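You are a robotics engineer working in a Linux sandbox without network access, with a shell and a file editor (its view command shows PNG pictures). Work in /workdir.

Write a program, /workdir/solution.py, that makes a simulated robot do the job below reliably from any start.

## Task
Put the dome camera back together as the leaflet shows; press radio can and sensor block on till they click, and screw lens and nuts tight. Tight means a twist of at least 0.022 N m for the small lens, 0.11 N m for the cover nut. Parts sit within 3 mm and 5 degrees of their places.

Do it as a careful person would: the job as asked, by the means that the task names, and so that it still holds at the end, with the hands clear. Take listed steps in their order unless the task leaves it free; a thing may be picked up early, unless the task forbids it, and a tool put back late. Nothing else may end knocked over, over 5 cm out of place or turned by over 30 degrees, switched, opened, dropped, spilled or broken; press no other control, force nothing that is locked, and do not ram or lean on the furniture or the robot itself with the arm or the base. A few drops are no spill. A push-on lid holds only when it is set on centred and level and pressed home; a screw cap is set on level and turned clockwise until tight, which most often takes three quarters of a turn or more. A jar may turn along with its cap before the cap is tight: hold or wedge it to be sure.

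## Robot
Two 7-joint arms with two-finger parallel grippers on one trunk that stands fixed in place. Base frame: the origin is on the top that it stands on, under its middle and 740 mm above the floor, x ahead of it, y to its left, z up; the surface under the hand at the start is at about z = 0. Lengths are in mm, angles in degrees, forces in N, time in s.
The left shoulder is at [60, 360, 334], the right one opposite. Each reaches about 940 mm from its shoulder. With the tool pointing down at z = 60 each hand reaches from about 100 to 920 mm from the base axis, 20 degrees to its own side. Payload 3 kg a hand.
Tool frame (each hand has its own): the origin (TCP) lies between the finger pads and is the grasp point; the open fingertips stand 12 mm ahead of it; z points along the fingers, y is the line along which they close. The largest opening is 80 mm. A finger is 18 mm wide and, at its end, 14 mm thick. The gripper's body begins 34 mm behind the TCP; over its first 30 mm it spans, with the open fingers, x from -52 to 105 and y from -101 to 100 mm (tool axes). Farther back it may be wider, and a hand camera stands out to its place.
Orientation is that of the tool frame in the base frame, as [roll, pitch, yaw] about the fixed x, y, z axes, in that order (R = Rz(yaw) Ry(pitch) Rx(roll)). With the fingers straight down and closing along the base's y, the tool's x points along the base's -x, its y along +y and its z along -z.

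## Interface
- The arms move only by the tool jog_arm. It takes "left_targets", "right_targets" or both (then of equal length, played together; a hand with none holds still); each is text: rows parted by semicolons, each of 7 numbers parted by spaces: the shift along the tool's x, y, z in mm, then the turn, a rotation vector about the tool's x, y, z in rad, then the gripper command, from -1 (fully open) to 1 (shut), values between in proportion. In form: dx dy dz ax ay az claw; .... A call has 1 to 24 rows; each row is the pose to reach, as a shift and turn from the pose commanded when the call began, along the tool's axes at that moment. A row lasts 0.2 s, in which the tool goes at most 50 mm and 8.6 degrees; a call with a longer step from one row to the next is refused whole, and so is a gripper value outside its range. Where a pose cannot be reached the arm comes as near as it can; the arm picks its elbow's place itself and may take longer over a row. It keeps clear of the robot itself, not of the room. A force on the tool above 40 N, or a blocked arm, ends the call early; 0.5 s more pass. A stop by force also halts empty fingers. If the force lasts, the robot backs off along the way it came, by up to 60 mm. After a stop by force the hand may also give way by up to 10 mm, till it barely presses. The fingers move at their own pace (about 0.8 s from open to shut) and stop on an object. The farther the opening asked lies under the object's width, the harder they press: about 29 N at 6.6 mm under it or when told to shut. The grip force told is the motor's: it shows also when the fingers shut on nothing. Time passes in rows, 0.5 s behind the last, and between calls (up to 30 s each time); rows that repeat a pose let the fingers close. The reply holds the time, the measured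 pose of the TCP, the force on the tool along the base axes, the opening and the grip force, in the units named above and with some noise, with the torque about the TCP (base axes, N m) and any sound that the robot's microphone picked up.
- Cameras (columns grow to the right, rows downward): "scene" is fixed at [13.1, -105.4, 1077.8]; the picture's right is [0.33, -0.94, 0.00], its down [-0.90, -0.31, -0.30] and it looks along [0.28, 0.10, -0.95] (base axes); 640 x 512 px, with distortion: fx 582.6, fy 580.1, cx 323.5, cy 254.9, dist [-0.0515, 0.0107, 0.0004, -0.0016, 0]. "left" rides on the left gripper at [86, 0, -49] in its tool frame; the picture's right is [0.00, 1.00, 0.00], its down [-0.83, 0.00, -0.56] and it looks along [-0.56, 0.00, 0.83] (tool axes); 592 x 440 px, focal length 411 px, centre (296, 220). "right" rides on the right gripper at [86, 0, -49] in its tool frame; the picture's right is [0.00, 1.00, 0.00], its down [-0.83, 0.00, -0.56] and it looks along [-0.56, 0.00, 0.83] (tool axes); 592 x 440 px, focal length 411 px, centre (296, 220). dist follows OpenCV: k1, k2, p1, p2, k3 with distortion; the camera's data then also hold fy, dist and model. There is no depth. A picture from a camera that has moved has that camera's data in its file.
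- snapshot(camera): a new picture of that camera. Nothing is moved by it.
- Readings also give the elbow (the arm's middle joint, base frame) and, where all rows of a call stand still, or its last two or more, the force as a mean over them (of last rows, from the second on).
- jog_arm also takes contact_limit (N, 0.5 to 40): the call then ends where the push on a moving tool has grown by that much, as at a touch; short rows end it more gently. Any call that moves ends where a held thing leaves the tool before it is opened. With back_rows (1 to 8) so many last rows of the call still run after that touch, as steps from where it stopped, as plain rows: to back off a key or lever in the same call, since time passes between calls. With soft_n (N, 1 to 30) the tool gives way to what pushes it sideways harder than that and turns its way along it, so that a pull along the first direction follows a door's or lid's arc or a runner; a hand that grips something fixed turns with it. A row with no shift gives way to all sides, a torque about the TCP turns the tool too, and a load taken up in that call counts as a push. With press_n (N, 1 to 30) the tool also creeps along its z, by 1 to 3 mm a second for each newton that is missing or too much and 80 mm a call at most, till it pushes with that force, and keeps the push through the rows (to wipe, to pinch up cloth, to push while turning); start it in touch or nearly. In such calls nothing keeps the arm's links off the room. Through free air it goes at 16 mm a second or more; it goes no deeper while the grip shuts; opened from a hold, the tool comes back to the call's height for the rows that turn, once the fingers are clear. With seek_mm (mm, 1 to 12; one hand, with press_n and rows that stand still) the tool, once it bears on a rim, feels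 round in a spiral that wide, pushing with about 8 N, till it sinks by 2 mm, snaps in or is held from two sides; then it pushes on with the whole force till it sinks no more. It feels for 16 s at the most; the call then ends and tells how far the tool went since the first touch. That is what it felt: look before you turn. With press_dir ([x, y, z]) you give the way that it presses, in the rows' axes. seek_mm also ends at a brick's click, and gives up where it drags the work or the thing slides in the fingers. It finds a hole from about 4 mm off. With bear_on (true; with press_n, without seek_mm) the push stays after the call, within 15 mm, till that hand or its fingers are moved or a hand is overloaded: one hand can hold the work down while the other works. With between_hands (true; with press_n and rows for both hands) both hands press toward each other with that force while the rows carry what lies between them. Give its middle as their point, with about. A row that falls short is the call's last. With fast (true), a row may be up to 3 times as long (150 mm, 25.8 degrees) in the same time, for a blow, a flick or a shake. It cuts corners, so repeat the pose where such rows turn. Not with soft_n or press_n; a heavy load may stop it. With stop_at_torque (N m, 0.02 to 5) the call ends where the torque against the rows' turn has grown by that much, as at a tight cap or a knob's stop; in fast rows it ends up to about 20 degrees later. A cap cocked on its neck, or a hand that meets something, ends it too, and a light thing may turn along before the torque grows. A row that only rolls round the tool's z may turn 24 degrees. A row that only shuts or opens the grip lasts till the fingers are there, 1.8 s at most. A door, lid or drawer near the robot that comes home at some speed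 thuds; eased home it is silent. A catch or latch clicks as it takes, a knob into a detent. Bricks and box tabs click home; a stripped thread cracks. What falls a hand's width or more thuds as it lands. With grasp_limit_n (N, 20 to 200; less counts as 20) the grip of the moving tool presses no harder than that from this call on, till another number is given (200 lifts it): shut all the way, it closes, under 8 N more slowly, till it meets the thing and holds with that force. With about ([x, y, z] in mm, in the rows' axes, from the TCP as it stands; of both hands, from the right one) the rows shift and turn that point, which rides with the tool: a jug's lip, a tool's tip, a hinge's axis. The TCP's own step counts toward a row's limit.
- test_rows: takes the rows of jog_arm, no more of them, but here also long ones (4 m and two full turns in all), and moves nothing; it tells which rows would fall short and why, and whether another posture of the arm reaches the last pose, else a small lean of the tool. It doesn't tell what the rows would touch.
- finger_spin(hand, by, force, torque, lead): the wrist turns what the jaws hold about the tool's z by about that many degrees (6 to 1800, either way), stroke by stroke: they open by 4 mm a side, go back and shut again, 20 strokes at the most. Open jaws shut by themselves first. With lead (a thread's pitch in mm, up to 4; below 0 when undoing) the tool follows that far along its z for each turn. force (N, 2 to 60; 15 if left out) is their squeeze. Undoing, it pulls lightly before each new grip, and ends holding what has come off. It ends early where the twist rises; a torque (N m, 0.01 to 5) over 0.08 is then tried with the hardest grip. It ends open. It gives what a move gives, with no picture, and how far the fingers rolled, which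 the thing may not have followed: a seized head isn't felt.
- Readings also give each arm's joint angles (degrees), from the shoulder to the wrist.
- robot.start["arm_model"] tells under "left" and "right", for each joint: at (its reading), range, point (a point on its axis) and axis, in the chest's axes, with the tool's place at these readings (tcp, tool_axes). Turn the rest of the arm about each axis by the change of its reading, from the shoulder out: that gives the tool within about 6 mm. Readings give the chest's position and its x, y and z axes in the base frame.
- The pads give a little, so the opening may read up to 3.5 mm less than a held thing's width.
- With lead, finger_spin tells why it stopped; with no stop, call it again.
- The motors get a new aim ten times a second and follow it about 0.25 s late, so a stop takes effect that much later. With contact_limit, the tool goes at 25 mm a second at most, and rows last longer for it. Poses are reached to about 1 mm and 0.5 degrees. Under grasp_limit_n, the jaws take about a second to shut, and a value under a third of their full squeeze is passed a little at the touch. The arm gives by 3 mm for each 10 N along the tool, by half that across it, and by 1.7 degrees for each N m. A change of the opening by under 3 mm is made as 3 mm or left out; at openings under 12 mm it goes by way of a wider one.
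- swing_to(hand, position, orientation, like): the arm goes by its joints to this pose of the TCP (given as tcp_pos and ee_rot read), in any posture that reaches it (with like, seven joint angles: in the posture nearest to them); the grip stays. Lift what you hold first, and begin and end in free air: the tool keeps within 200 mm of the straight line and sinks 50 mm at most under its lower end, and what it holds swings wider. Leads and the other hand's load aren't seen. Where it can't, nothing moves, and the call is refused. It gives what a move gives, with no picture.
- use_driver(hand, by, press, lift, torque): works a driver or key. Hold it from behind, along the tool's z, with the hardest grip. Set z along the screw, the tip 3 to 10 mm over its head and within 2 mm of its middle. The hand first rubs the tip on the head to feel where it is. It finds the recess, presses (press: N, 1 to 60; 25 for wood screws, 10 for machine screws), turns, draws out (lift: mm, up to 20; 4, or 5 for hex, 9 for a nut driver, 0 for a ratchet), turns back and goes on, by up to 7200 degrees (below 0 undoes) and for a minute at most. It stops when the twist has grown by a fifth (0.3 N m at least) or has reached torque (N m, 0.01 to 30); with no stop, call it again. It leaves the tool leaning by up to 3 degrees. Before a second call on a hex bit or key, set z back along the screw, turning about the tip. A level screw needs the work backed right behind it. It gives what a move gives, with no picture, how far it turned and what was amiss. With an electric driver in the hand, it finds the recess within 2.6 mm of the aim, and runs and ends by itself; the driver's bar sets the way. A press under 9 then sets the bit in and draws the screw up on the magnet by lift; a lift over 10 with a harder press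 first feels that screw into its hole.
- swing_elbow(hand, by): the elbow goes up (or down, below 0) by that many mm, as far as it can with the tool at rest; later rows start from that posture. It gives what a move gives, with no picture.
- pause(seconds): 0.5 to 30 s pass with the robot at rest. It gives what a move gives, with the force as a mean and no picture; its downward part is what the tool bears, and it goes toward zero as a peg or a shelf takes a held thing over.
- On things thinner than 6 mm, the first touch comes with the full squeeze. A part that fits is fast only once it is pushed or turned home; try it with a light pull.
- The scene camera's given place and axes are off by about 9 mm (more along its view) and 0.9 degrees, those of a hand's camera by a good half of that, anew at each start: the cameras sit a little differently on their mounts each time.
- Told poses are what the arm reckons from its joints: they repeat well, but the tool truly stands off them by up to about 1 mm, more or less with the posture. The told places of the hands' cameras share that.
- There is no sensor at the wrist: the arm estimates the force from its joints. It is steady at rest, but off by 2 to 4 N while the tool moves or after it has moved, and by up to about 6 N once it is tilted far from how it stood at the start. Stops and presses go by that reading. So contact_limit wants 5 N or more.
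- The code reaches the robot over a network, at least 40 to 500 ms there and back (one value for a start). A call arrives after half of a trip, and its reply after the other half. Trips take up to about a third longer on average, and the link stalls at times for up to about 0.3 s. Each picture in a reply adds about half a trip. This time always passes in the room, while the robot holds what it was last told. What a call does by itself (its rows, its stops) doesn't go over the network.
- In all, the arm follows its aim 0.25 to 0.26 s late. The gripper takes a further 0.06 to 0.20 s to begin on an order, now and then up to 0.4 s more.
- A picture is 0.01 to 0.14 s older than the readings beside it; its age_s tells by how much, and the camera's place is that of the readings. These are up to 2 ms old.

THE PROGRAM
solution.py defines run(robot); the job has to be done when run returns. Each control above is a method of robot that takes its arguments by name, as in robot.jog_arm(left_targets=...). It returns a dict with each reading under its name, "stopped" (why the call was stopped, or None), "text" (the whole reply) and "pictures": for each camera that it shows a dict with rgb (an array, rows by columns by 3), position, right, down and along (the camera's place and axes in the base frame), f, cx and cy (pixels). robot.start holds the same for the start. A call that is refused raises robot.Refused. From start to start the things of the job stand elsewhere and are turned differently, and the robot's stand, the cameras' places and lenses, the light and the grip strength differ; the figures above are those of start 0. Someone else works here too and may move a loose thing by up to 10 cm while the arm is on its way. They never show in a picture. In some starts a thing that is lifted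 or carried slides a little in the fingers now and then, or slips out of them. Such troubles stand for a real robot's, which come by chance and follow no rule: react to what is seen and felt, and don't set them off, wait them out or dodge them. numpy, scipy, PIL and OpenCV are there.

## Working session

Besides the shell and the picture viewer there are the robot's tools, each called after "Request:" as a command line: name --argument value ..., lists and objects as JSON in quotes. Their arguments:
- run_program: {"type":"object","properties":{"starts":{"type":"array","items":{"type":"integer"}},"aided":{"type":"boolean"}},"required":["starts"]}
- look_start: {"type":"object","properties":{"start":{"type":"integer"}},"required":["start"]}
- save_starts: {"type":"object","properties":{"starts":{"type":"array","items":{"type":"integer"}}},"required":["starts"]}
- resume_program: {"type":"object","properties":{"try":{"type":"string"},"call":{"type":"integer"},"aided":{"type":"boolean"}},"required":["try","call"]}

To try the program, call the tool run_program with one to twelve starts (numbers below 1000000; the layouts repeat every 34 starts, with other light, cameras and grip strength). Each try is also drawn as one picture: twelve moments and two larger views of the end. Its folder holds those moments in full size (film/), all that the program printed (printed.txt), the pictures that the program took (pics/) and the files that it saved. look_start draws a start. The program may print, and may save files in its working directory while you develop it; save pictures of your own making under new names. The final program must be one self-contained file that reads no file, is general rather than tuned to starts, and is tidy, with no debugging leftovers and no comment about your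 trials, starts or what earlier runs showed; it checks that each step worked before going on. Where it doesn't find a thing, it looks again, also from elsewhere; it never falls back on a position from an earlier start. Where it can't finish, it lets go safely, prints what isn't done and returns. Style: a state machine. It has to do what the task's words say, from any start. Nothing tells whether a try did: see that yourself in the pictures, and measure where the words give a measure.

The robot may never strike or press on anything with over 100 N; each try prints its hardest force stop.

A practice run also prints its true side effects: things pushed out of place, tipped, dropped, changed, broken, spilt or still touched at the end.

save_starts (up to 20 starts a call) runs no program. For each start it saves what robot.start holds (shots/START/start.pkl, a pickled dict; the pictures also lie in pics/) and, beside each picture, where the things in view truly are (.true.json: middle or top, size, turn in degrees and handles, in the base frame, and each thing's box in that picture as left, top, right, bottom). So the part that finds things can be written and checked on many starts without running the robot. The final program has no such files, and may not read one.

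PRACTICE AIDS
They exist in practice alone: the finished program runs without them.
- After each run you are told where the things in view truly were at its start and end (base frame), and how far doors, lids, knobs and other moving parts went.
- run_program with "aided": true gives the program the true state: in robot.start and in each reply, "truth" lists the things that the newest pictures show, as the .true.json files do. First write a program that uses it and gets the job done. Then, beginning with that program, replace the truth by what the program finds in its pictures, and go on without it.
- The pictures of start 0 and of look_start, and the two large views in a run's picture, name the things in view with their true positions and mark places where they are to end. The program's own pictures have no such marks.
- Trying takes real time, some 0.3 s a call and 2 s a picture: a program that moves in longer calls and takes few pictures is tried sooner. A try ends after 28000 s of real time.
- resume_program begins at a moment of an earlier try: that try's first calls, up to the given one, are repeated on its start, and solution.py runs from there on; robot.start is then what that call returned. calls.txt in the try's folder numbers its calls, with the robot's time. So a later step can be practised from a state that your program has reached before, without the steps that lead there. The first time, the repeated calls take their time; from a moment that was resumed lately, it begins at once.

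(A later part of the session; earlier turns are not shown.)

```bash
cd /workdir; sed -n 290,560p src/i_job.py; cat dev/spy.py dev/build.py dev/lg.sh dev/vis.py dev/t24.py
```

```text
        self.make_plan([self.hand])
        return self.pick

    def pick(self):
        hand, plan, station, kind = self.hand, self.plan, self.plan.pick, self.step.kind
        if np.abs(hand.q - station.q).max() > 10:
            self.pilot.travel(hand, station.q)
        hand.opening = min(FULL_GAP, plan.width + PICK_PLAY)
        hand.go(station.hover)
        hand.go(station.pose.shifted(26 * station.up), stride=15)
        for height, stride in ((6, 5), (0, 3)):
            touched = hand.move(station.pose.shifted(height * station.up), stride, contact_limit=TOUCH)
            if touched and norm(hand.pose.p - station.pose.p) > 2.5:
                self.grasps.failed.append(station.pose)
                raise Setback(f"the fingers met something beside the {kind.name}")
        hand.settle()
        held = hand.pose.inv() * self.thing.pose
        if kind.soft:
            hand.grip(plan.width + 4)
        hand.grip(plan.width - 1.2 if kind.soft else 0, grasp_limit_n=200)
        if not plan.width - (5 if plan.direct else 14) < hand.gap < plan.width + (2 if plan.direct else 6):
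            self.grasps.failed.append(station.pose)
            raise Setback(f"the fingers did not close on the {kind.name}")
        squared = (station.pose.inv() * flat(*self.thing.pose.p, self.thing.pose.yaw)).R if plan.direct else held.R
        hand.held = Thing(kind, Pose(held.p * (1, not plan.direct, 1), squared))
        self.room.loose = [other for other in self.room.loose if other is not self.thing]
        if self.attempt.placed and self.step.thread:
            return self.screw
        self.attempt.placed = False
        hand.go(hand.pose.shifted(10 * station.up), stride=4)
        self.pilot.rise(hand, station.up)
        return self.carry

    def gripping(self, hand):
        return hand.gap > min(hand.held.kind.section[:2]) - 6

    def check_hold(self):
        if not self.gripping(self.hand):
            raise Setback(f"the {self.step.kind.name} has left the fingers")

    def carry(self):
        self.check_hold()
        self.pilot.travel(self.hand, self.plan.put.q)
        self.check_hold()
        return self.align if self.plan.direct else self.set_down

    def stage(self):
        """Changes the plan to setting the held part down, on a free spot or else where it lay."""
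        plan = self.plan
        plan.put = self.grasps.setting_down(self.hand, self.hand.held, plan.width, plan.setting, None) or plan.pick
        plan.direct = False
        return self.carry

    def unhand(self):
        hand = self.hand
        if hand.held:
            self.thing, hand.held = Thing(hand.held.kind, hand.pose * hand.held.pose), None

    def withdraw(self, hand, play, up=Z):
        hand.grip(max(hand.gap, min(hand.gap, self.plan.width) + play))
        hand.go(hand.pose.shifted(12 * up), stride=5)
        self.pilot.rise(hand, up)
        hand.grip(FULL_GAP)

    def bare(self, view, spot, radius):
        """Whether nothing but mat shows round the spot."""
        span = np.arange(-radius - 8, radius + 8, 2.0)
        points = spot + grid(span, span, [0])
        shown = view.shows(points, self.carried(view) + self.around()).reshape(len(span), -1)
        points = points[(cv2.erode(np.uint8(shown), np.ones((9, 9))).ravel() > 0) & (norm(points - spot) < radius)]
        return not len(points) or np.sum(view.sample(view.project(points), view.colours["mat"]) < 0.5) < 15

    def set_down(self):
        hand, station = self.hand, self.plan.put
        spot = (station.pose * hand.held.pose)(hand.held.kind.middle) * (1, 1, 0) + MAT_TOP * Z
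        if station is not self.plan.pick and not self.bare(hand.look(), spot, hand.held.kind.radius + 14):
            self.room.taken_spots.append(spot)
            return self.stage
        hand.go(station.pose.shifted(14 * station.up), stride=20)
        hand.move(station.pose.shifted(-3 * Z), stride=3, contact_limit=5)
        self.unhand()
        self.room.loose.append(self.thing)
        self.attempt.stagings += 1
        self.attempt.setbacks += self.attempt.stagings > 3
        self.withdraw(hand, PICK_PLAY + 4, station.up)
        return self.inspect if self.attempt.setbacks < MOST_SETBACKS else self.finish

    # Fitting a part

    def sight_held(self, view, hand):
        """Corrects the held part's pose, which may have slid along the fingers; tells whether it shows there."""
        held = hand.held
        fit = max((Fit(held.kind.shape, [view], view.tool * held.pose.shifted(slide * Z), (0.04, 0.2, 1, 0, 0.05, 0.5),
                       (5, 4, 3, 2), axes=view.tool.R) for slide in np.arange(-3, 9, 1.5)), key=lambda fit: fit.support)
        if fit.support > 0.38:
            held.pose = view.tool.inv() * fit.pose
        return fit.support > 0.38

    def seat(self):
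        """The tool pose that has the held part in its place, turned as near as may be to how it is held now."""
        held, goal = self.hand.held, self.goal
        spin = (goal.inv() * self.hand.pose * held.pose).yaw
        spin -= wrap(spin, held.kind.symmetry) if held.kind.symmetry else 0
        return goal * flat(0, 0, 0, spin) * held.pose.inv()

    def height(self):
        """How far the held part is above its place."""
        return self.hand.pose.p[2] - self.seat().p[2]

    def align(self):
        hand = self.hand
        hand.go(self.seat().shifted((self.step.entry + 10) * Z), stride=20)
        view = hand.look()
        if not self.sight_held(view, hand):
            raise Setback(f"the {self.step.kind.name} does not sit in the fingers as it should")
        if not self.sight(view, self.host) and not self.attempt.sighted:
            return self.relocate
        for lift in (5, 2):
            hand.go(self.seat().shifted((self.step.entry + lift) * Z), stride=5)
            hand.settle()
        return self.insert

    def sink(self):
        """Lowers the held part till it bears on something; tells whether it has come down to its landing."""
        hand, step = self.hand, self.step
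        depth = self.height() - step.landing + (0.5 if step.kind.soft else 1.5)
        hand.move(hand.pose.shifted(-max(depth, 0.0) * Z), stride=1.8, contact_limit=TOUCH)
        self.check_hold()
        if self.height() > step.landing + SEATED:
            self.sight_held(hand.look(), hand)
        return self.height() < step.landing + SEATED

    def insert(self):
        step, self.body.heard = self.step, ""
        landed = self.sink()
        for _ in range(2):
            if not landed:
                self.hand.jog([Pose()] * 2, press_n=8, seek_mm=3)
                landed = self.sink()
        if not landed and self.height() > min(step.entry - 4, 9):
            raise Setback(f"the {step.kind.name} does not go into its place")
        return self.click if step.clicks else self.screw if step.thread else self.release

    def click(self):
        for force in CLICK_FORCES:
            self.hand.jog([Pose()] * 10, press_n=force)
            if "snap" in self.body.heard:
                break
        self.hand.jog([Pose()] * 5, press_n=3)
        self.attempt.fast = "snap" in self.body.heard or self.height() < 0.6
        if not self.attempt.fast:
            raise Setback(f"the {self.step.kind.name} did not click home")
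        return self.release

    def screw(self):
        """Runs the part down its thread with a light grip, to just short of its seat."""
        hand, thread, attempt = self.hand, self.step.thread, self.attempt
        self.unhand()
        attempt.placed = True
        hand.grip(self.plan.width + STROKE_PLAY)
        hand.roll(hand.roll_left())
        while attempt.turned < 360 * thread.turns - 50:
            forth = min(STROKE, 360 * thread.turns - 30 - attempt.turned)
            stopped = hand.stroke(min(STROKE / 2 - hand.roll_left(), STROKE + 20), forth, self.plan.width + STROKE_PLAY,
                                  thread.pitch * forth / 360, grasp_limit_n=20)
            attempt.turned += forth
            if stopped or hand.gap < self.plan.width - 4:
                raise Setback(f"the {self.step.kind.name} does not run down its thread")
        return self.tighten

    def tighten(self):
        """Turns till the twist has risen twice running, with the jaws closing along the rim to keep off the middle."""
        hand, thread, risen = self.hand, self.step.thread, 0
        outward = self.goal.p - self.host.pose.p
        for _ in range(7):
            if not risen:
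                hand.grip(self.plan.width + STROKE_PLAY, grasp_limit_n=200)
                roll = hand.roll_left() - 45
                hand.roll(roll + wrap(signed_angle(Z, outward * (1, 1, 0), hand.pose.R[:, 1]) + 45 - roll, 180))
            stopped = self.body.call("finger_spin", hand=hand.name, by=90, force=thread.squeeze, torque=thread.twist,
                                     lead=thread.pitch)
            risen = risen + 1 if "twist" in (stopped or "") else 0
            if risen == 2:
                self.attempt.fast = True
                return self.release
        raise Setback(f"the {self.step.kind.name} does not get tight")

    def release(self):
        self.unhand()
        self.attempt.placed = True
        self.withdraw(self.hand, RELEASE_PLAY)
        return self.verify

    def verify(self):
        """Looks whether the part sits in its place; one that is only near it is taken again."""
        view, step, attempt = self.hand.look(), self.step, self.attempt
        self.sight(view, self.landmark, [self.thing.body])
        place = self.goal * flat(0, 0, 0, (self.goal.inv() * self.thing.pose).yaw)
        thing = found_over(place, step, view, self.around())
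        offset, seen = place.inv() * thing.pose, thing.score > 0.45
        home = offset.p[2] < 2.5 and norm(offset.p[:2]) < 2.2
        if attempt.fast if (step.clicks or step.thread) and (home or not seen) else seen and home:
            self.room.fitted.append(thing if seen else Thing(step.kind, place))
            self.steps.pop(0)
            self.attempt, self.thing, self.doubted = Attempt(), None, []
            return self.choose
        attempt.fast, attempt.placed = False, seen
        self.thing = Thing(step.kind, thing.pose.shifted(max(0.0, step.landing - offset.p[2]) * Z * bool(step.thread)))
        if not seen:
            self.room.loose.append(self.thing)
            raise Setback(f"the {step.kind.name} is not at its place")
        put = self.plan.put
        pose = Pose(self.thing.pose.p + (step.kind.tips + FINGERTIP) * Z, put.pose.R)
        self.plan.pick = Station(0, pose, pose.shifted((put.hover.p[2] - pose.p[2]) * Z), put.q)
        attempt.setbacks += 1
        return self.pick if attempt.setbacks < MOST_SETBACKS else self.finish

    # Trouble and the end

    def recover(self):
        """Gets the hands into free air and decides where to go on."""
        attempt, lost = self.attempt, False
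        for hand in self.body.hands:
            if hand.held and not (self.gripping(hand) and (not hand.held.kind.soft or self.sight_held(hand.look(), hand))):
                self.thing = Thing(hand.held.kind, self.room.rest(hand.held.kind, np.eye(3), hand.pose.p), CONVINCING)
                self.room.loose.append(self.thing)
                hand.held, lost = None, True
            if hand.held or hand.gap > FULL_GAP - 1:
                self.pilot.rise(hand)
            else:
                self.withdraw(hand, RELEASE_PLAY)
        if self.plan and self.hand.held:
            if attempt.setbacks > MOST_SETBACKS + 1:
                return self.abandon
            return self.carry if attempt.setbacks % 2 and attempt.setbacks < MOST_SETBACKS else self.stage
        if attempt.setbacks >= MOST_SETBACKS:
            return self.finish
        if self.uncalibrated:
            return self.wake
        return self.verify if attempt.placed else self.inspect if lost else self.choose

    def abandon(self):
        """Lowers a part that cannot be taken anywhere till it bears on what is below, and lets go of it."""
        self.hand.move(self.hand.pose.shifted(-self.hand.pose.p[2] * Z), stride=4, contact_limit=TOUCH)
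        self.unhand()
        self.withdraw(self.hand, PICK_PLAY)
        return self.finish

    def finish(self):
        self.attempt.setbacks = max(self.attempt.setbacks, MOST_SETBACKS)
        for hand in self.body.hands:
            self.pilot.swing(hand, PARKED)
        return None


def run(robot):
    Job(robot).run()


# ======== development only
import pickle, time, traceback, base64, zlib
np.set_printoptions(precision=2, suppress=True, linewidth=200)
_LOG = open('log.txt', 'w'); _N = {'call': 0, 'pic': 0, 'state': '', 't0': time.time()}
def log(*a): print(*a, file=_LOG, flush=True)
def _ps(P): return '%s y%.1f t%.1f' % (P.p.round(2), P.yaw, P.tilt)
_call = Body.call
def call(self, control, **kw):
    try: r = _call(self, control, **kw)
    except Setback as e:
        log('  !!', control, str(e)[:300]); raise
    _N['call'] += 1; L = self.reading
    h = kw.get('hand') or ('left' if 'left_targets' in kw else 'right' if 'right_targets' in kw else _N.get('h', 'left')); _N['h'] = h
    opt = {k: v for k, v in kw.items() if k not in ('hand', 'position', 'like', 'orientation', 'left_targets', 'right_targets')}
    extra = {k: v for k, v in L.items() if v and not k.startswith(('left_', 'right_', 'chest', 'text', 'pictures', 'truth', 'clock', 'left joints', 'right joints', 'stops so', 'hardest'))}
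    H = self.hands[h == 'right']
    log('  #%d %.1f %s %s %s p%s r%s F%s T%s g%s/%s %s' % (_N['call'], L['clock'], control[:5], h[0], opt or '', H.pose.p.round(1), L[h + '_ee_rot'], L[h + '_wrist_force'], L[h + '_torque'], L[h + '_finger_gap'], L[h + '_gripper_force'], extra or ''))
    if control == 'finger_spin' or 'seek_mm' in kw: log('     TEXT', ' | '.join(l for l in L['text'].split('\n') if not l.startswith(('left_', 'right_', 'chest', 'clock')))[:600])
    return r
Body.call = call
def picture(self, camera):
    r = self.robot.snapshot(camera=camera); _N['call'] += 1; _N['truth'] = r.get('truth'); _N['picture'] = r['pictures'][camera]
    return r['pictures'][camera]
Body.picture = picture
_look = Hand.look
def look(self):
    v = _look(self); _N['pic'] += 1; J = _N['job']
    def th(t): return t and (t.kind.name, t.pose.p, t.pose.R, t.score)
    pickle.dump(dict(pic=_N['picture'], tool=(v.tool.p, v.tool.R), mount=(self.mount.p, self.mount.R), cast=self.cast, gap=self.gap, hand=self.name, state=_N['state'], truth=_N['truth'],
                     held=th(self.held), thing=th(J.thing), fitted=[th(t) for t in J.room.fitted], loose=[th(t) for t in J.room.loose], board=J.room.board.p, step=len(STEPS) - len(J.steps)), open('v%03d.pkl' % _N['pic'], 'wb'))
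    log('  PIC v%03d' % _N['pic']); return v
Hand.look = look
def _wrap(owner, name, show):
    f = getattr(owner, name) if not isinstance(owner, dict) else owner[name]
    def g(*a, **k):
        r = f(*a, **k); show(r, *a, **k); return r
    g.__name__ = name
    setattr(owner, name, g) if not isinstance(owner, dict) else owner.__setitem__(name, g)
_wrap(globals(), 'calibrated', lambda r, *a: log('  cal', r[0].p, np.degrees(rotvec(r[0].R @ GIVEN_MOUNT.R.T)), _ps(r[1]), round(r[2], 2)))
_wrap(globals(), 'find_base', lambda r, *a: log('  base', r[0], r[1] and r[1].p))
_wrap(globals(), 'identify', lambda r, k, v, *a: log('  identify', k.name, len(v), _ps(r.pose), round(r.score, 2)))
_wrap(Job, 'recognised', lambda r, s, t: log('  recognised', r, t.kind.name, _ps(t.pose), round(t.score, 2)))
_wrap(Job, 'scan', lambda r, s, *a, **k: log('  loose', [(t.kind.name.split()[0][:3] + t.kind.name.split()[-1][:3], *t.middle[:2].round().astype(int).tolist(), round(t.pose.tilt), round(t.score, 2)) for t in s.room.loose]))
_wrap(Grasps, 'plan', lambda r, *a: log('  plan', r and (r.hand.name, r.direct, round(r.cost), round(r.width, 1), round(r.pick.cost), r.pick.pose.p, r.pick.pose.R[:, 2], round(r.put.cost), r.put.pose.p, r.put.pose.R[:, 2])))
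_sight = Job.sight
def sight(self, view, thing, *a):
    before = thing.pose; _N['fits'] = []; r = _sight(self, view, thing, *a); f = _N['fits'][-1]
    log('   sight', thing.kind.name, r, 'd', (f.pose.p - before.p)[:2], round(wrap(f.pose.yaw - before.yaw), 1), 'sup %.2f n%d' % (f.support, f.count)); return r
Job.sight = sight
_sh = Job.sight_held
def sight_held(self, view, hand):
    before = hand.held.pose; _N['fits'] = []; r = _sh(self, view, hand); f = max(_N['fits'], key=lambda f: f.support)
    log('   held', r, 'd', hand.held.pose.p - before.p, 'sup %.2f n%d' % (f.support, f.count)); return r
Job.sight_held = sight_held
_fit = Fit.__init__
def fit(self, *a, **k):
    _fit(self, *a, **k); _N['fits'] = _N.get('fits', [])[-20:] + [self]
Fit.__init__ = fit
_wrap(globals(), 'found_over', lambda r, place, step, *a: log('   found', _ps(place.inv() * r.pose), round(r.score, 2), [(t['centre'], t['yaw'], t['tilt'], t.get('foot_top_z')) for t in (_N['truth'] or []) if (step.kind.name.split()[-1] in t['name'] or t['name'] == 'dome base') and norm(np.array(t['centre'][:2]) - place.p[:2]) < 70]))
_wrap(Job, 'sink', lambda r, s: log('   sink', r, 'height %.1f' % s.height()))
_wrap(Job, 'bare', lambda r, s, *a: log('   bare', r))
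_wrap(Pilot, 'route', lambda r, s, h, g: len(r) > 1 and log('   via', r[0].round(), 'from', h.q.round(), 'to', g.round()))
def _pack(J):
    def th(t): return t and (t.kind.name, t.pose.p, t.pose.R, t.score)
    return dict(n=len(J.steps), board=J.room.board.p, fitted=[th(t) for t in J.room.fitted], loose=[th(t) for t in J.room.loose],
                hands=[(h.mount.p, h.mount.R, h.cast, h.offset, h.bias, h.opening) for h in J.body.hands], model=_N['model'], call=_N['call'])
def _unpack(J, d):
    K = {k.name: k for k in (BASE, *KINDS)}
    def th(t): return Thing(K[t[0]], Pose(t[1], t[2]), t[3])
    J.steps = J.steps[len(J.steps) - d['n']:]; J.room.board = Pose(d['board']); J.room.fitted = [th(t) for t in d['fitted']]; J.room.loose = [th(t) for t in d['loose']]; J.uncalibrated = []
    for h, (p, R, h.cast, h.offset, h.bias, h.opening) in zip(J.body.hands, d['hands']): h.mount = Pose(p, R); h.biases = [h.bias] * 5
    _N['call'] = d['call']
def run(robot):
    d = RESUME and pickle.loads(zlib.decompress(base64.b64decode(RESUME)))
    if d: robot.start['arm_model'] = d['model']
    _N['model'] = robot.start['arm_model']; J = _N['job'] = Job(robot)
    if d: _unpack(J, d)
    state = J.choose if d else J.wake; first = True
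    if 'patch' in globals(): patch(J)
    while state:
        name = _N['state'] = state.__name__; log('%s [%s] real %.0f' % (name.upper(), J.steps[0].kind.name if J.steps else '', time.time() - _N['t0']))
        if name == 'choose':
            if not any(h.held for h in J.body.hands): pickle.dump(_pack(J), open('state%02d.pkl' % (len(STEPS) - len(J.steps)), 'wb')) if first or _N.get('n') != len(J.steps) else None
            first = False; _N['n'] = len(J.steps)
            if len(STEPS) - len(J.steps) >= UNTIL: break
        try: state = state()
        except Setback as e:
            print('Setback in', name, J.steps[0].kind.name if J.steps else '', ':', str(e)[:110]); log('  SETBACK', e); J.attempt.setbacks += 1
            state = J.recover
        except Exception:
            print(traceback.format_exc()[-700:]); log(traceback.format_exc()); break
        if J.steps and J.attempt.setbacks >= SETBACKS or J.attempt.setbacks > MOST_SETBACKS + 6: break
    print('done %d, calls %d, pics %d, clock %.0f, real %.0f' % (len(STEPS) - len(J.steps), _N['call'], _N['pic'], J.body.reading['clock'], time.time() - _N['t0']))
import sys,glob,base64,zlib,argparse,pickle
ap=argparse.ArgumentParser(); ap.add_argument('--final',action='store_true'); ap.add_argument('--resume'); ap.add_argument('--until',type=int,default=99); ap.add_argument('--setbacks',default='MOST_SETBACKS'); ap.add_argument('--patch')
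a=ap.parse_args(); s=''.join(open(f).read() for f in sorted(glob.glob('/workdir/src/[a-z]_*.py')))
if not a.final:
    s=s.replace('''        print(f"Fitted: {kind.name}")\n''','')
    r=None
    if a.resume: b=open(a.resume,'rb').read(); r=base64.b64encode(zlib.compress(b)).decode(); print('resume at call',pickle.loads(b)['call'])
    s+=open('/workdir/dev/spy.py').read()+f'\nRESUME={r!r}\nUNTIL={a.until}\nSETBACKS={a.setbacks}\n'+(open(a.patch).read() if a.patch else '')
compile(s,'solution.py','exec'); open('/workdir/solution.py','w').write(s)
#!/bin/bash
# lg.sh dir from-regex to-regex
awk -v a="$2" -v b="$3" '$0~a{f=1} f&&b!=""&&$0~b{print;exit} f' /workdir/runs/$1/log.txt | sed -E "s/'stopped': ['\"](stopped in row [0-9]+)? ?(\([a-z ]*\))?:? ?(.{0,45})[^}]*(, 'heard'[^}]*)\}/STOP \3 \4}/; s/'stopped': ['\"](stopped in row [0-9]+)? ?(\([a-z ]*\))?:? ?(.{0,45})[^}]*/STOP \3/; s/\{'seconds': 0.5\}//; s/array//g; s/'contact_limit'/cl/" | grep -v "pause" | if [ -z "$FULL" ]; then sed -E "s/ r\[[^]]*\]//; s/ T\[[^]]*\]//"; else cat; fi | cut -c1-${W:-210}
import pickle,sys,glob,time
for f in sorted(glob.glob('/workdir/src/[a-i]_*.py')): exec(open(f).read())
sys.path.insert(0,'/workdir/dev')
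from mont import mont
np.set_printoptions(precision=2,suppress=True,linewidth=170)
def campose(p): return Pose(p['position'],Rotation.from_matrix(np.c_[p['right'],p['down'],p['along']]).as_matrix())
_a=math.atan2(0.5624,0.8269)
NOM=Pose((86,0,-49),np.c_[Y,(-math.cos(_a),0,-math.sin(_a)),(-math.sin(_a),0,math.cos(_a))])
def load(f,mount=None,hand=None):
    d=pickle.load(open(f,'rb')); tool=campose(d['pic'])*NOM.inv()
    h=d.get('hand',hand)
    v=View(d['pic'],tool,mount or NOM,d.get(f'{h}_finger_gap',d.get('last',{}).get(f'{h}_finger_gap',80))); v.d=d; v.hand=h; return v
def draw(v,items,sc=3,crop=None,others=()):
    im=cv2.resize(np.clip(v.image[:,:,::-1]*min(2.5,max(1,110/v.image.mean())),0,255).astype(np.uint8),None,fx=sc,fy=sc,interpolation=cv2.INTER_CUBIC)
    allp=[]
    for shape,pose in items:
        rows=v.outline(shape,pose,others); uv=v.project(pose(rows[:,:3])); allp.append(uv)
        for u in uv: cv2.circle(im,tuple(np.round(((u+0.5)*sc-0.5)*8).astype(int)),8,(0,0,255),-1,cv2.LINE_AA,3)
    if crop:
        uv=np.vstack(allp) if allp and len(np.vstack(allp)) else np.array([[296,220]]); c=((uv.min(0)+uv.max(0))/2*sc).astype(int); h=crop//2
        im=cv2.copyMakeBorder(im,h,h,h,h,0)[c[1]:c[1]+crop,c[0]:c[0]+crop]
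    return im
def geofit(make,par,free,views,poses,reaches=(4,3,2,2,1.5),extra=None):
    """offline: fit the shape's dimensions and a 6-dof pose for each view"""
    par=dict(par); poses=list(poses)
    for reach in reaches:
        Js=[];O=[];W=[]; n=len(free)
        for k,v in enumerate(views):
            eye=poses[k].inv()(v.camera.p); step=3*norm(eye)/v.f
            def rows(p): return np.vstack([r for pc in make(**p) for r in pc.edges(eye,step)])
            r0=rows(par); ok=v.shows(poses[k](r0[:,:3]))&~hidden_by(make(**par),r0[:,:3],eye)
            ic=v.camera.inv()*poses[k]; s,al,ac=v.edge_frames(r0[ok],ic); o,c=v.match(s,al,ac,r0[ok,6],reach)
            J=np.zeros((ok.sum(),n+6*len(views)+6))
            for i,name in enumerate(free):
                r1=rows({**par,name:par[name]+1e-5})
                if len(r1)==len(r0): J[:,i]=dot(v.pixels(ic(r1[ok,:3]))-s,ac)/1e-5
            for i in range(6):
                J[:,n+6*k+i]=J[:,-6+i]=dot(v.project(poses[k].nudged(1e-5*np.eye(6)[i])(r0[ok,:3]))-s,ac)/1e-5
            Js.append(J);O.append(o);W.append(edge_weight(c))
        J=np.vstack(Js);o=np.concatenate(O);w=np.concatenate(W)
        pr=np.diag(1/np.r_[np.full(n,1.5),np.tile([.15,.15,.15,.0005,.0005,.0005],len(views)),extra if extra is not None else [3,3,1e-4,1e-6,1e-6,.05]]**2); st=np.zeros(J.shape[1])
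        for sc in (reach,reach/2,reach/3,reach/4):
            t=w/(1+((o-J@st)/sc)**2)**2; st=np.linalg.solve((J.T*t)@J+pr,(J.T*t)@o)
        for i,name in enumerate(free): par[name]+=st[i]
        poses=[p.nudged(st[n+6*k:n+6*k+6]+st[-6:]) for k,p in enumerate(poses)]
    print('support',np.mean(w*(np.abs(o-J@st)<1)).round(2),{k:round(float(x),2) for k,x in par.items()})
    return par,poses
KN={k.name:k for k in (BASE,*KINDS)}
def th(t): return t and Thing(KN[t[0]],Pose(t[1],t[2]),t[3])
def loadv(f):
    d=pickle.load(open(f,'rb')); v=View(d['pic'],Pose(*d['tool']),Pose(*d['mount']),d['gap'],d['cast']); v.d=d
    v.held=th(d['held']); v.thing=th(d['thing']); v.room=Room(); v.room.board=Pose(d['board']); v.room.fitted=[th(t) for t in d['fitted']]; v.room.loose=[th(t) for t in d['loose']]
    return v
def ps(P): return '%s y%.1f t%.1f' % (P.p.round(2), P.yaw, P.tilt)
from vis import *
ims=[]
for a in sys.argv[1:]:
    v=loadv('../runs/'+a+'.pkl'); items=[t.body for t in v.room.fitted if t.kind in (COVER,NUT)]
    if v.thing and not v.held and v.d['state']=='verify': items.append(v.thing.body)
    ims.append(draw(v,items,1.5)); print(a,v.d['state'],[(t['name'],t['centre'],t['yaw']) for t in v.d['truth'] or [] if t['name'] in('dome cover',)],[ps(t.pose) for t in v.room.fitted if t.kind is COVER])
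while len(ims)%2: ims.append(ims[-1]*0)
cv2.imwrite('../pics/m.png',np.vstack([np.hstack(ims[i:i+2]) for i in range(0,len(ims),2)]))
```

```bash
cd /workdir/dev; python3 t24.py 018_start22/v094 018_start22/v096 018_start14/v089 018_start14/v093; ./lg.sh 018_start1 'CHOOSE .cover nut' 'XXXX' | head -120
```

```text
018_start22/v094 align [('dome cover', [302.0, -57.0, 44.0], -89.0)] ['[301.63 -56.86  21.74] y1.2 t0.0']
018_start22/v096 verify [('dome cover', [305.0, -54.0, 44.0], -93.0)] ['[301.46 -57.28  21.74] y1.2 t0.0']
018_start14/v089 verify [('dome cover', [294.0, -107.0, 44.0], -90.0)] []
018_start14/v093 align [('dome cover', [294.0, -107.0, 44.0], -90.0)] ['[ 294.81 -104.14   21.79] y0.3 t0.0']
CHOOSE [cover nut] real 1910
INSPECT [cover nut] real 1910
   via [ 25. -12. -21. 167.  -9.  33.   6.] from [ 69. -11. -34. 170. -17.  20.   8.] to [-18.  -8.  -9. 166.   0.  44.   3.]
  #641 1040.2 swing r  p[ 368.9 -326.   125.3] F[-0.2, -0.4, -2.3] g79.7/0.1 
  #642 1042.1 swing r  p[ 296.1 -472.8  109.4] F[0.4, -1.1, -2.5] g79.7/0.1 
  PIC v098
  identify cover nut 1 [ 277.97 -463.22    8.51] y-9.8 t12.7 1.32
  #645 1046.9 jog_a r  p[ 296.5 -472.5  115.7] F[-0.2, 0.1, -2.3] g79.7/0.0 
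  #646 1048.1 swing r  p[ 301.7 -459.5  109.4] F[0.1, -0.3, -0.5] g79.7/0.1 
  PIC v099
  identify cover nut 2 [ 275.76 -460.92    8.  ] y-0.0 t0.0 1.0
  recognised True cover nut [ 275.76 -460.92    8.  ] y-0.0 t0.0 1.0
  plan ('right', True, 212, 19.8, 159, ([ 275.76, -460.92,   24.5 ]), ([ 0.,  0., -1.]), 26, ([ 362.51, -151.44,   72.56]), ([ 0.,  0., -1.]))
APPROACH [cover nut] real 1935
  #649 1054.9 jog_a r  p[ 301.4 -459.3  115.8] F[-0.3, -0.8, -0.8] g79.7/0.0 
   via [  37.   -6.  -43.  140. -124.  -23.  -25.] from [-19. -11.  -0. 168. -12.  44. -13.] to [  49.   15.  -85.  157. -143.  -26.    5.]
  #650 1058.6 swing r  p[ 506.2 -263.6  276.8] F[-0.1, -0.9, -1.4] g79.7/0.1 
  #651 1060.7 swing r  p[ 276.7 -460.2  114.7] F[-0.8, -1.1, -2.6] g79.7/0.1 
  PIC v100
  recognised True cover nut [ 275.66 -461.26    7.99] y-0.0 t0.0 0.92
  plan ('right', True, 227, 19.8, 153, ([ 275.66, -461.26,   24.49]), ([ 0.,  0., -1.]), 40, ([ 362.51, -151.44,   72.56]), ([ 0.,  0., -1.]))
PICK [cover nut] real 1947
  #654 1064.9 jog_a r  p[ 275.9 -461.4  113.4] F[-1.5, -0.3, -3.2] g30.2/0.0 
  #655 1066.5 jog_a r  p[ 275.1 -461.1   50.5] F[-2.9, 1.2, -1.5] g30.2/0.1 
  #656 1068.1 jog_a r {cl: 6.0} p[ 275.6 -461.    31.1] F[0.8, 0.0, -2.7] g30.2/0.1 
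  #657 1069.3 jog_a r {cl: 6.0} p[ 275.6 -461.5   24.4] F[0.1, 0.7, -0.9] g30.2/0.1 
  #659 1071.9 jog_a r {'grasp_limit_n': 200} p[ 276.1 -461.7   24. ] F[-2.9, -0.7, -0.7] g18.6/30.3 
  #660 1073.1 jog_a r  p[ 275.9 -461.7   34.1] F[-3.9, 1.0, -2.9] g18.6/30.6 
  #661 1074.7 jog_a r  p[ 275.3 -461.4  120.4] F[0.1, 1.0, -1.9] g18.6/31.2 
CARRY [cover nut] real 1958
   via [ 46.  -3. -58. 150. -86.  -6. -30.] from [  54.   17.  -91.  158. -141.  -28.    2.] to [ 35.  -4.   0. 162.   0.  22. -85.]
  !! swing_to it found no way there; nothing moved
  #662 1077.1 swing r  p[ 417.9 -403.8  134. ] F[-1.6, 0.8, -1.4] g18.6/31.1 
  #663 1078.5 swing r  p[ 527.  -343.   205.5] F[-0.8, -0.9, -2.2] g18.6/31.3 
  #664 1081.7 swing r  p[ 362.8 -150.7  119.9] F[-0.3, -1.3, -0.2] g18.6/30.8 
ALIGN [cover nut] real 1968
  #665 1082.8 jog_a r  p[ 362.4 -151.9   94.9] F[-1.0, 0.5, -0.5] g18.6/30.9 
  PIC v101
   held True d [-0.    0.39 -0.07] sup 0.70 n88
   sight dome cover True d [ 0.13 -0.4 ] 0.5 sup 0.60 n349
  #668 1085.2 jog_a r  p[ 363.3 -151.9   89.1] F[-1.0, -0.7, -1.2] g18.6/30.3 
  #670 1087.1 jog_a r  p[ 363.5 -152.    85.7] F[-2.8, -1.3, -0.4] g18.6/30.9 
INSERT [cover nut] real 1976
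  #672 1089.7 jog_a r {cl: 6.0} p[ 363.5 -151.7   82.7] F[-3.1, -0.3, -0.7] g18.6/30.6 {STOP the force on the tool changed by as much as w}
  PIC v102
   held True d [-0.    0.13 -0.08] sup 0.79 n89
   sink False height 10.8
  #675 1099.5 jog_a r {'press_n': 8, 'seek_mm': 3} p[ 364.9 -157.2   76.6] F[-0.1, 0.4, 0.8] g18.6/31.1 {STOP it sank and bears again, or is held from two }
     TEXT right joints allow a turn about the tool's z of: [250.0, -170.0] | the right tool went since the first touch: [1.5, -5.4, -0.5] | stopped in row 2 (right hand): it sank and bears again, or is held fro
  #676 1100.3 jog_a r {cl: 6.0} p[ 364.9 -157.2   76.6] F[-0.8, 0.0, 3.1] g18.6/31.0 
   sink True height 4.7
SCREW [cover nut] real 2028
  #677 1101.7 jog_a r  p[ 365.  -156.9   75. ] F[-1.0, 1.3, -0.1] g25.4/0.1 
  #678 1102.7 jog_a r  p[ 365.1 -157.1   75. ] F[-1.3, 1.0, -1.7] g25.4/0.0 
  #679 1107.5 jog_a r {'grasp_limit_n': 20} p[ 364.6 -156.8   75.2] F[-4.0, 2.9, 0.6] g18.7/18.2 
  #680 1114.0 jog_a r {'grasp_limit_n': 20} p[ 365.3 -157.4   74.8] F[2.9, 0.3, -2.0] g18.7/16.9 
  #681 1120.1 jog_a r {'grasp_limit_n': 20} p[ 365.3 -157.8   74.8] F[3.1, -1.7, -1.2] g19.4/18.1 
  #682 1126.2 jog_a r {'grasp_limit_n': 20} p[ 365.1 -157.6   75.1] F[-1.0, 0.5, 0.1] g19.0/17.7 
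  #683 1132.4 jog_a r {'grasp_limit_n': 20} p[ 365.2 -157.5   74.8] F[0.4, 0.8, -0.9] g18.7/17.0 
  #684 1138.6 jog_a r {'grasp_limit_n': 20} p[ 365.1 -157.3   74.8] F[-1.4, 0.7, 0.0] g19.4/17.7 
  #685 1144.9 jog_a r {'grasp_limit_n': 20} p[ 365.1 -157.3   74.6] F[2.0, 0.7, -0.9] g18.7/17.2 
  #686 1151.0 jog_a r {'grasp_limit_n': 20} p[ 365.  -157.1   74.9] F[0.0, 1.7, 0.4] g19.0/17.5 
  #687 1157.0 jog_a r {'grasp_limit_n': 20} p[ 365.2 -157.2   74.6] F[0.0, 0.4, -1.5] g19.4/17.7 
  #688 1162.0 jog_a r {'grasp_limit_n': 20} p[ 365.  -156.7   74.8] F[-0.5, 0.3, -1.0] g18.7/17.7 
TIGHTEN [cover nut] real 2183
  #689 1163.0 jog_a r {'grasp_limit_n': 200} p[ 364.9 -156.7   74.8] F[-0.4, 0.3, -0.9] g25.8/0.2 
  #690 1164.4 jog_a r  p[ 364.9 -157.    74.6] F[-0.9, -0.3, -1.6] g25.8/0.1 
  #691 1179.5 finge r {'by': 90, 'force': 60, 'torque': 0.16, 'lead': 0.8} p[ 365.3 -157.    74.5] F[-1.4, -0.2, -0.8] g29.4/0.0 {STOP the twist at the wrist rose to the torque ask}
     TEXT fingers rolled: 42.0 | strokes: 2 | stopped: the twist at the wrist rose to the torque asked for
  #692 1192.2 finge r {'by': 90, 'force': 60, 'torque': 0.16, 'lead': 0.8} p[ 365.4 -156.9   74.4] F[0.0, -0.9, -1.2] g29.4/0.1 {STOP the twist at the wrist rose to the torque ask}
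     TEXT fingers rolled: 2.0 | strokes: 2 | stopped: the twist at the wrist rose to the torque asked for
RELEASE [cover nut] real 2297
  #693 1193.0 jog_a r  p[ 365.4 -156.9   74.4] F[0.0, -0.9, -1.2] g29.4/0.0 
  #694 1194.2 jog_a r  p[ 365.5 -156.9   86. ] F[-1.0, 0.7, -1.0] g29.4/0.0 
  #695 1195.0 jog_a r  p[ 365.3 -157.   114.6] F[-0.9, -1.7, -0.6] g29.4/0.1 
  #696 1196.5 jog_a r  p[ 365.4 -156.8  114.4] F[-0.9, -1.4, -0.5] g79.5/0.0 
VERIFY [cover nut] real 2300
  PIC v103
   sight dome cover True d [3.37 3.66] -0.2 sup 0.60 n404
   found [-0.33 -0.34 -0.  ] y-0.1 t0.0 0.05 []
CHOOSE [cover nut] real 2302
INSPECT [cover nut] real 2302
  #699 1202.1 swing r  p[ 277.2 -207.7  839.5] F[-1.4, -0.4, -1.2] g79.5/0.0 
  #700 1204.8 swing l  p[ 192.7 -244.8  198.4] F[-1.3, 0.8, 1.9] g79.7/0.1 
  PIC v104
  identify cover nut 1 [ 149.02 -244.96    0.  ] y-0.0 t0.0 1.38
  recognised True cover nut [ 149.02 -244.96    0.  ] y-0.0 t0.0 1.38
  plan ('left', False, 205, np.float64(19.8), 133, ([ 149.02, -244.86,   16.12]), ([-0.  , -0.41, -0.91]), 44, ([440.17,  -2.19,  24.12]), ([ 0.35, -0.2 , -0.91]))
APPROACH [cover nut] real 2313
   via [ 58.  17.  -2. 111.  19.  46.  19.] from [ 69.  28.   0. 101.  34.  69.  52.] to [ 71.  26.  10. 129.  -0.   1. -11.]
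  #703 1211.9 swing l  p[ 392.2 -177.6  239.3] F[0.1, 1.5, 0.5] g79.7/0.0 
  #704 1213.8 swing l  p[ 148.7 -244.8  116.5] F[0.8, 1.7, 1.6] g79.7/0.0 
  PIC v105
  recognised True cover nut [ 148.97 -245.27   -0.  ] y0.0 t0.0 0.91
  plan ('left', False, 189, np.float64(19.8), 125, ([ 148.97, -245.17,   16.11]), ([ 0.  , -0.41, -0.91]), 35, ([440.17,  -2.19,  24.12]), ([ 0.35, -0.2 , -0.91]))
PICK [cover nut] real 2321
  #707 1218.3 jog_a l  p[ 150.3 -244.7  115.9] F[-0.8, 1.0, 0.6] g29.4/0.1 
  #708 1219.9 jog_a l  p[ 148.3 -245.4   41.3] F[-1.4, 0.9, 2.0] g29.4/0.1 
  #709 1221.3 jog_a l {cl: 6.0} p[ 149.3 -245.    22.6] F[-1.7, 0.8, 2.4] g29.4/0.0 
  #710 1222.5 jog_a l {cl: 6.0} p[ 149.6 -245.2   15.3] F[-1.3, 1.6, 2.9] g29.4/0.2 
  #712 1224.8 jog_a l {'grasp_limit_n': 200} p[ 149.7 -245.3   15.6] F[-1.3, 1.7, 2.9] g18.7/31.3 
  #713 1226.0 jog_a l  p[ 149.3 -245.3   26.1] F[-1.8, 1.4, -0.5] g18.7/30.8 
  #714 1227.2 jog_a l  p[ 149.2 -244.6  105.4] F[-0.8, 1.2, -0.8] g0.0/21.9 {STOP the held thing left the tool; the commanded p}
  SETBACK the left hand was stopped: stopped in row 4 (left hand): the held thing left the tool; the commanded pose is now the measured one
RECOVER [cover nut] real 2330
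  #715 1228.2 jog_a l  p[ 149.3 -244.8  105.4] F[-1.2, 1.1, -0.8] g8.0/0.1 
  #716 1229.4 jog_a l  p[ 149.2 -244.9  117.6] F[-1.3, 1.0, 0.0] g8.0/0.0 
  #717 1230.8 jog_a l  p[ 149.2 -244.9  117.5] F[-1.4, 1.0, 0.0] g80.0/0.1 
INSPECT [cover nut] real 2333
   via [ 57.  17.  -1. 114.  14.  40.  14.] from [ 70.  26.  11. 129.  -4.   1.  -8.] to [ 69.  28.   1. 101.  34.  69.  52.]
  #718 1232.8 swing l  p[ 397.9 -176.   229.3] F[-0.5, 0.6, 1.6] g80.0/0.0 
  #719 1234.7 swing l  p[ 191.6 -244.   199.2] F[-1.5, 1.3, 0.5] g80.0/0.0 
  PIC v106
  identify cover nut 1 [ 149.28 -245.34    0.  ] y-0.0 t0.0 1.39
  recognised True cover nut [ 149.28 -245.34    0.  ] y-0.0 t0.0 1.39
  plan ('left', False, 207, np.float64(19.8), 134, ([ 149.28, -245.23,   16.12]), ([-0.  , -0.41, -0.91]), 44, ([440.17,  -2.19,  24.12]), ([ 0.35, -0.2 , -0.91]))
APPROACH [cover nut] real 2341
   via [ 58.  17.  -2. 111.  20.  47.  19.] from [ 69.  28.   0. 101.  34.  69.  52.] to [ 71.  26.  10. 129.  -0.   1. -11.]
  #722 1241.2 swing l  p[ 394.8 -176.7  239.8] F[-0.8, 0.4, 1.3] g80.0/0.0 
  #723 1243.1 swing l  p[ 149.3 -245.   116.4] F[0.4, 1.2, 0.9] g80.0/0.0 
```

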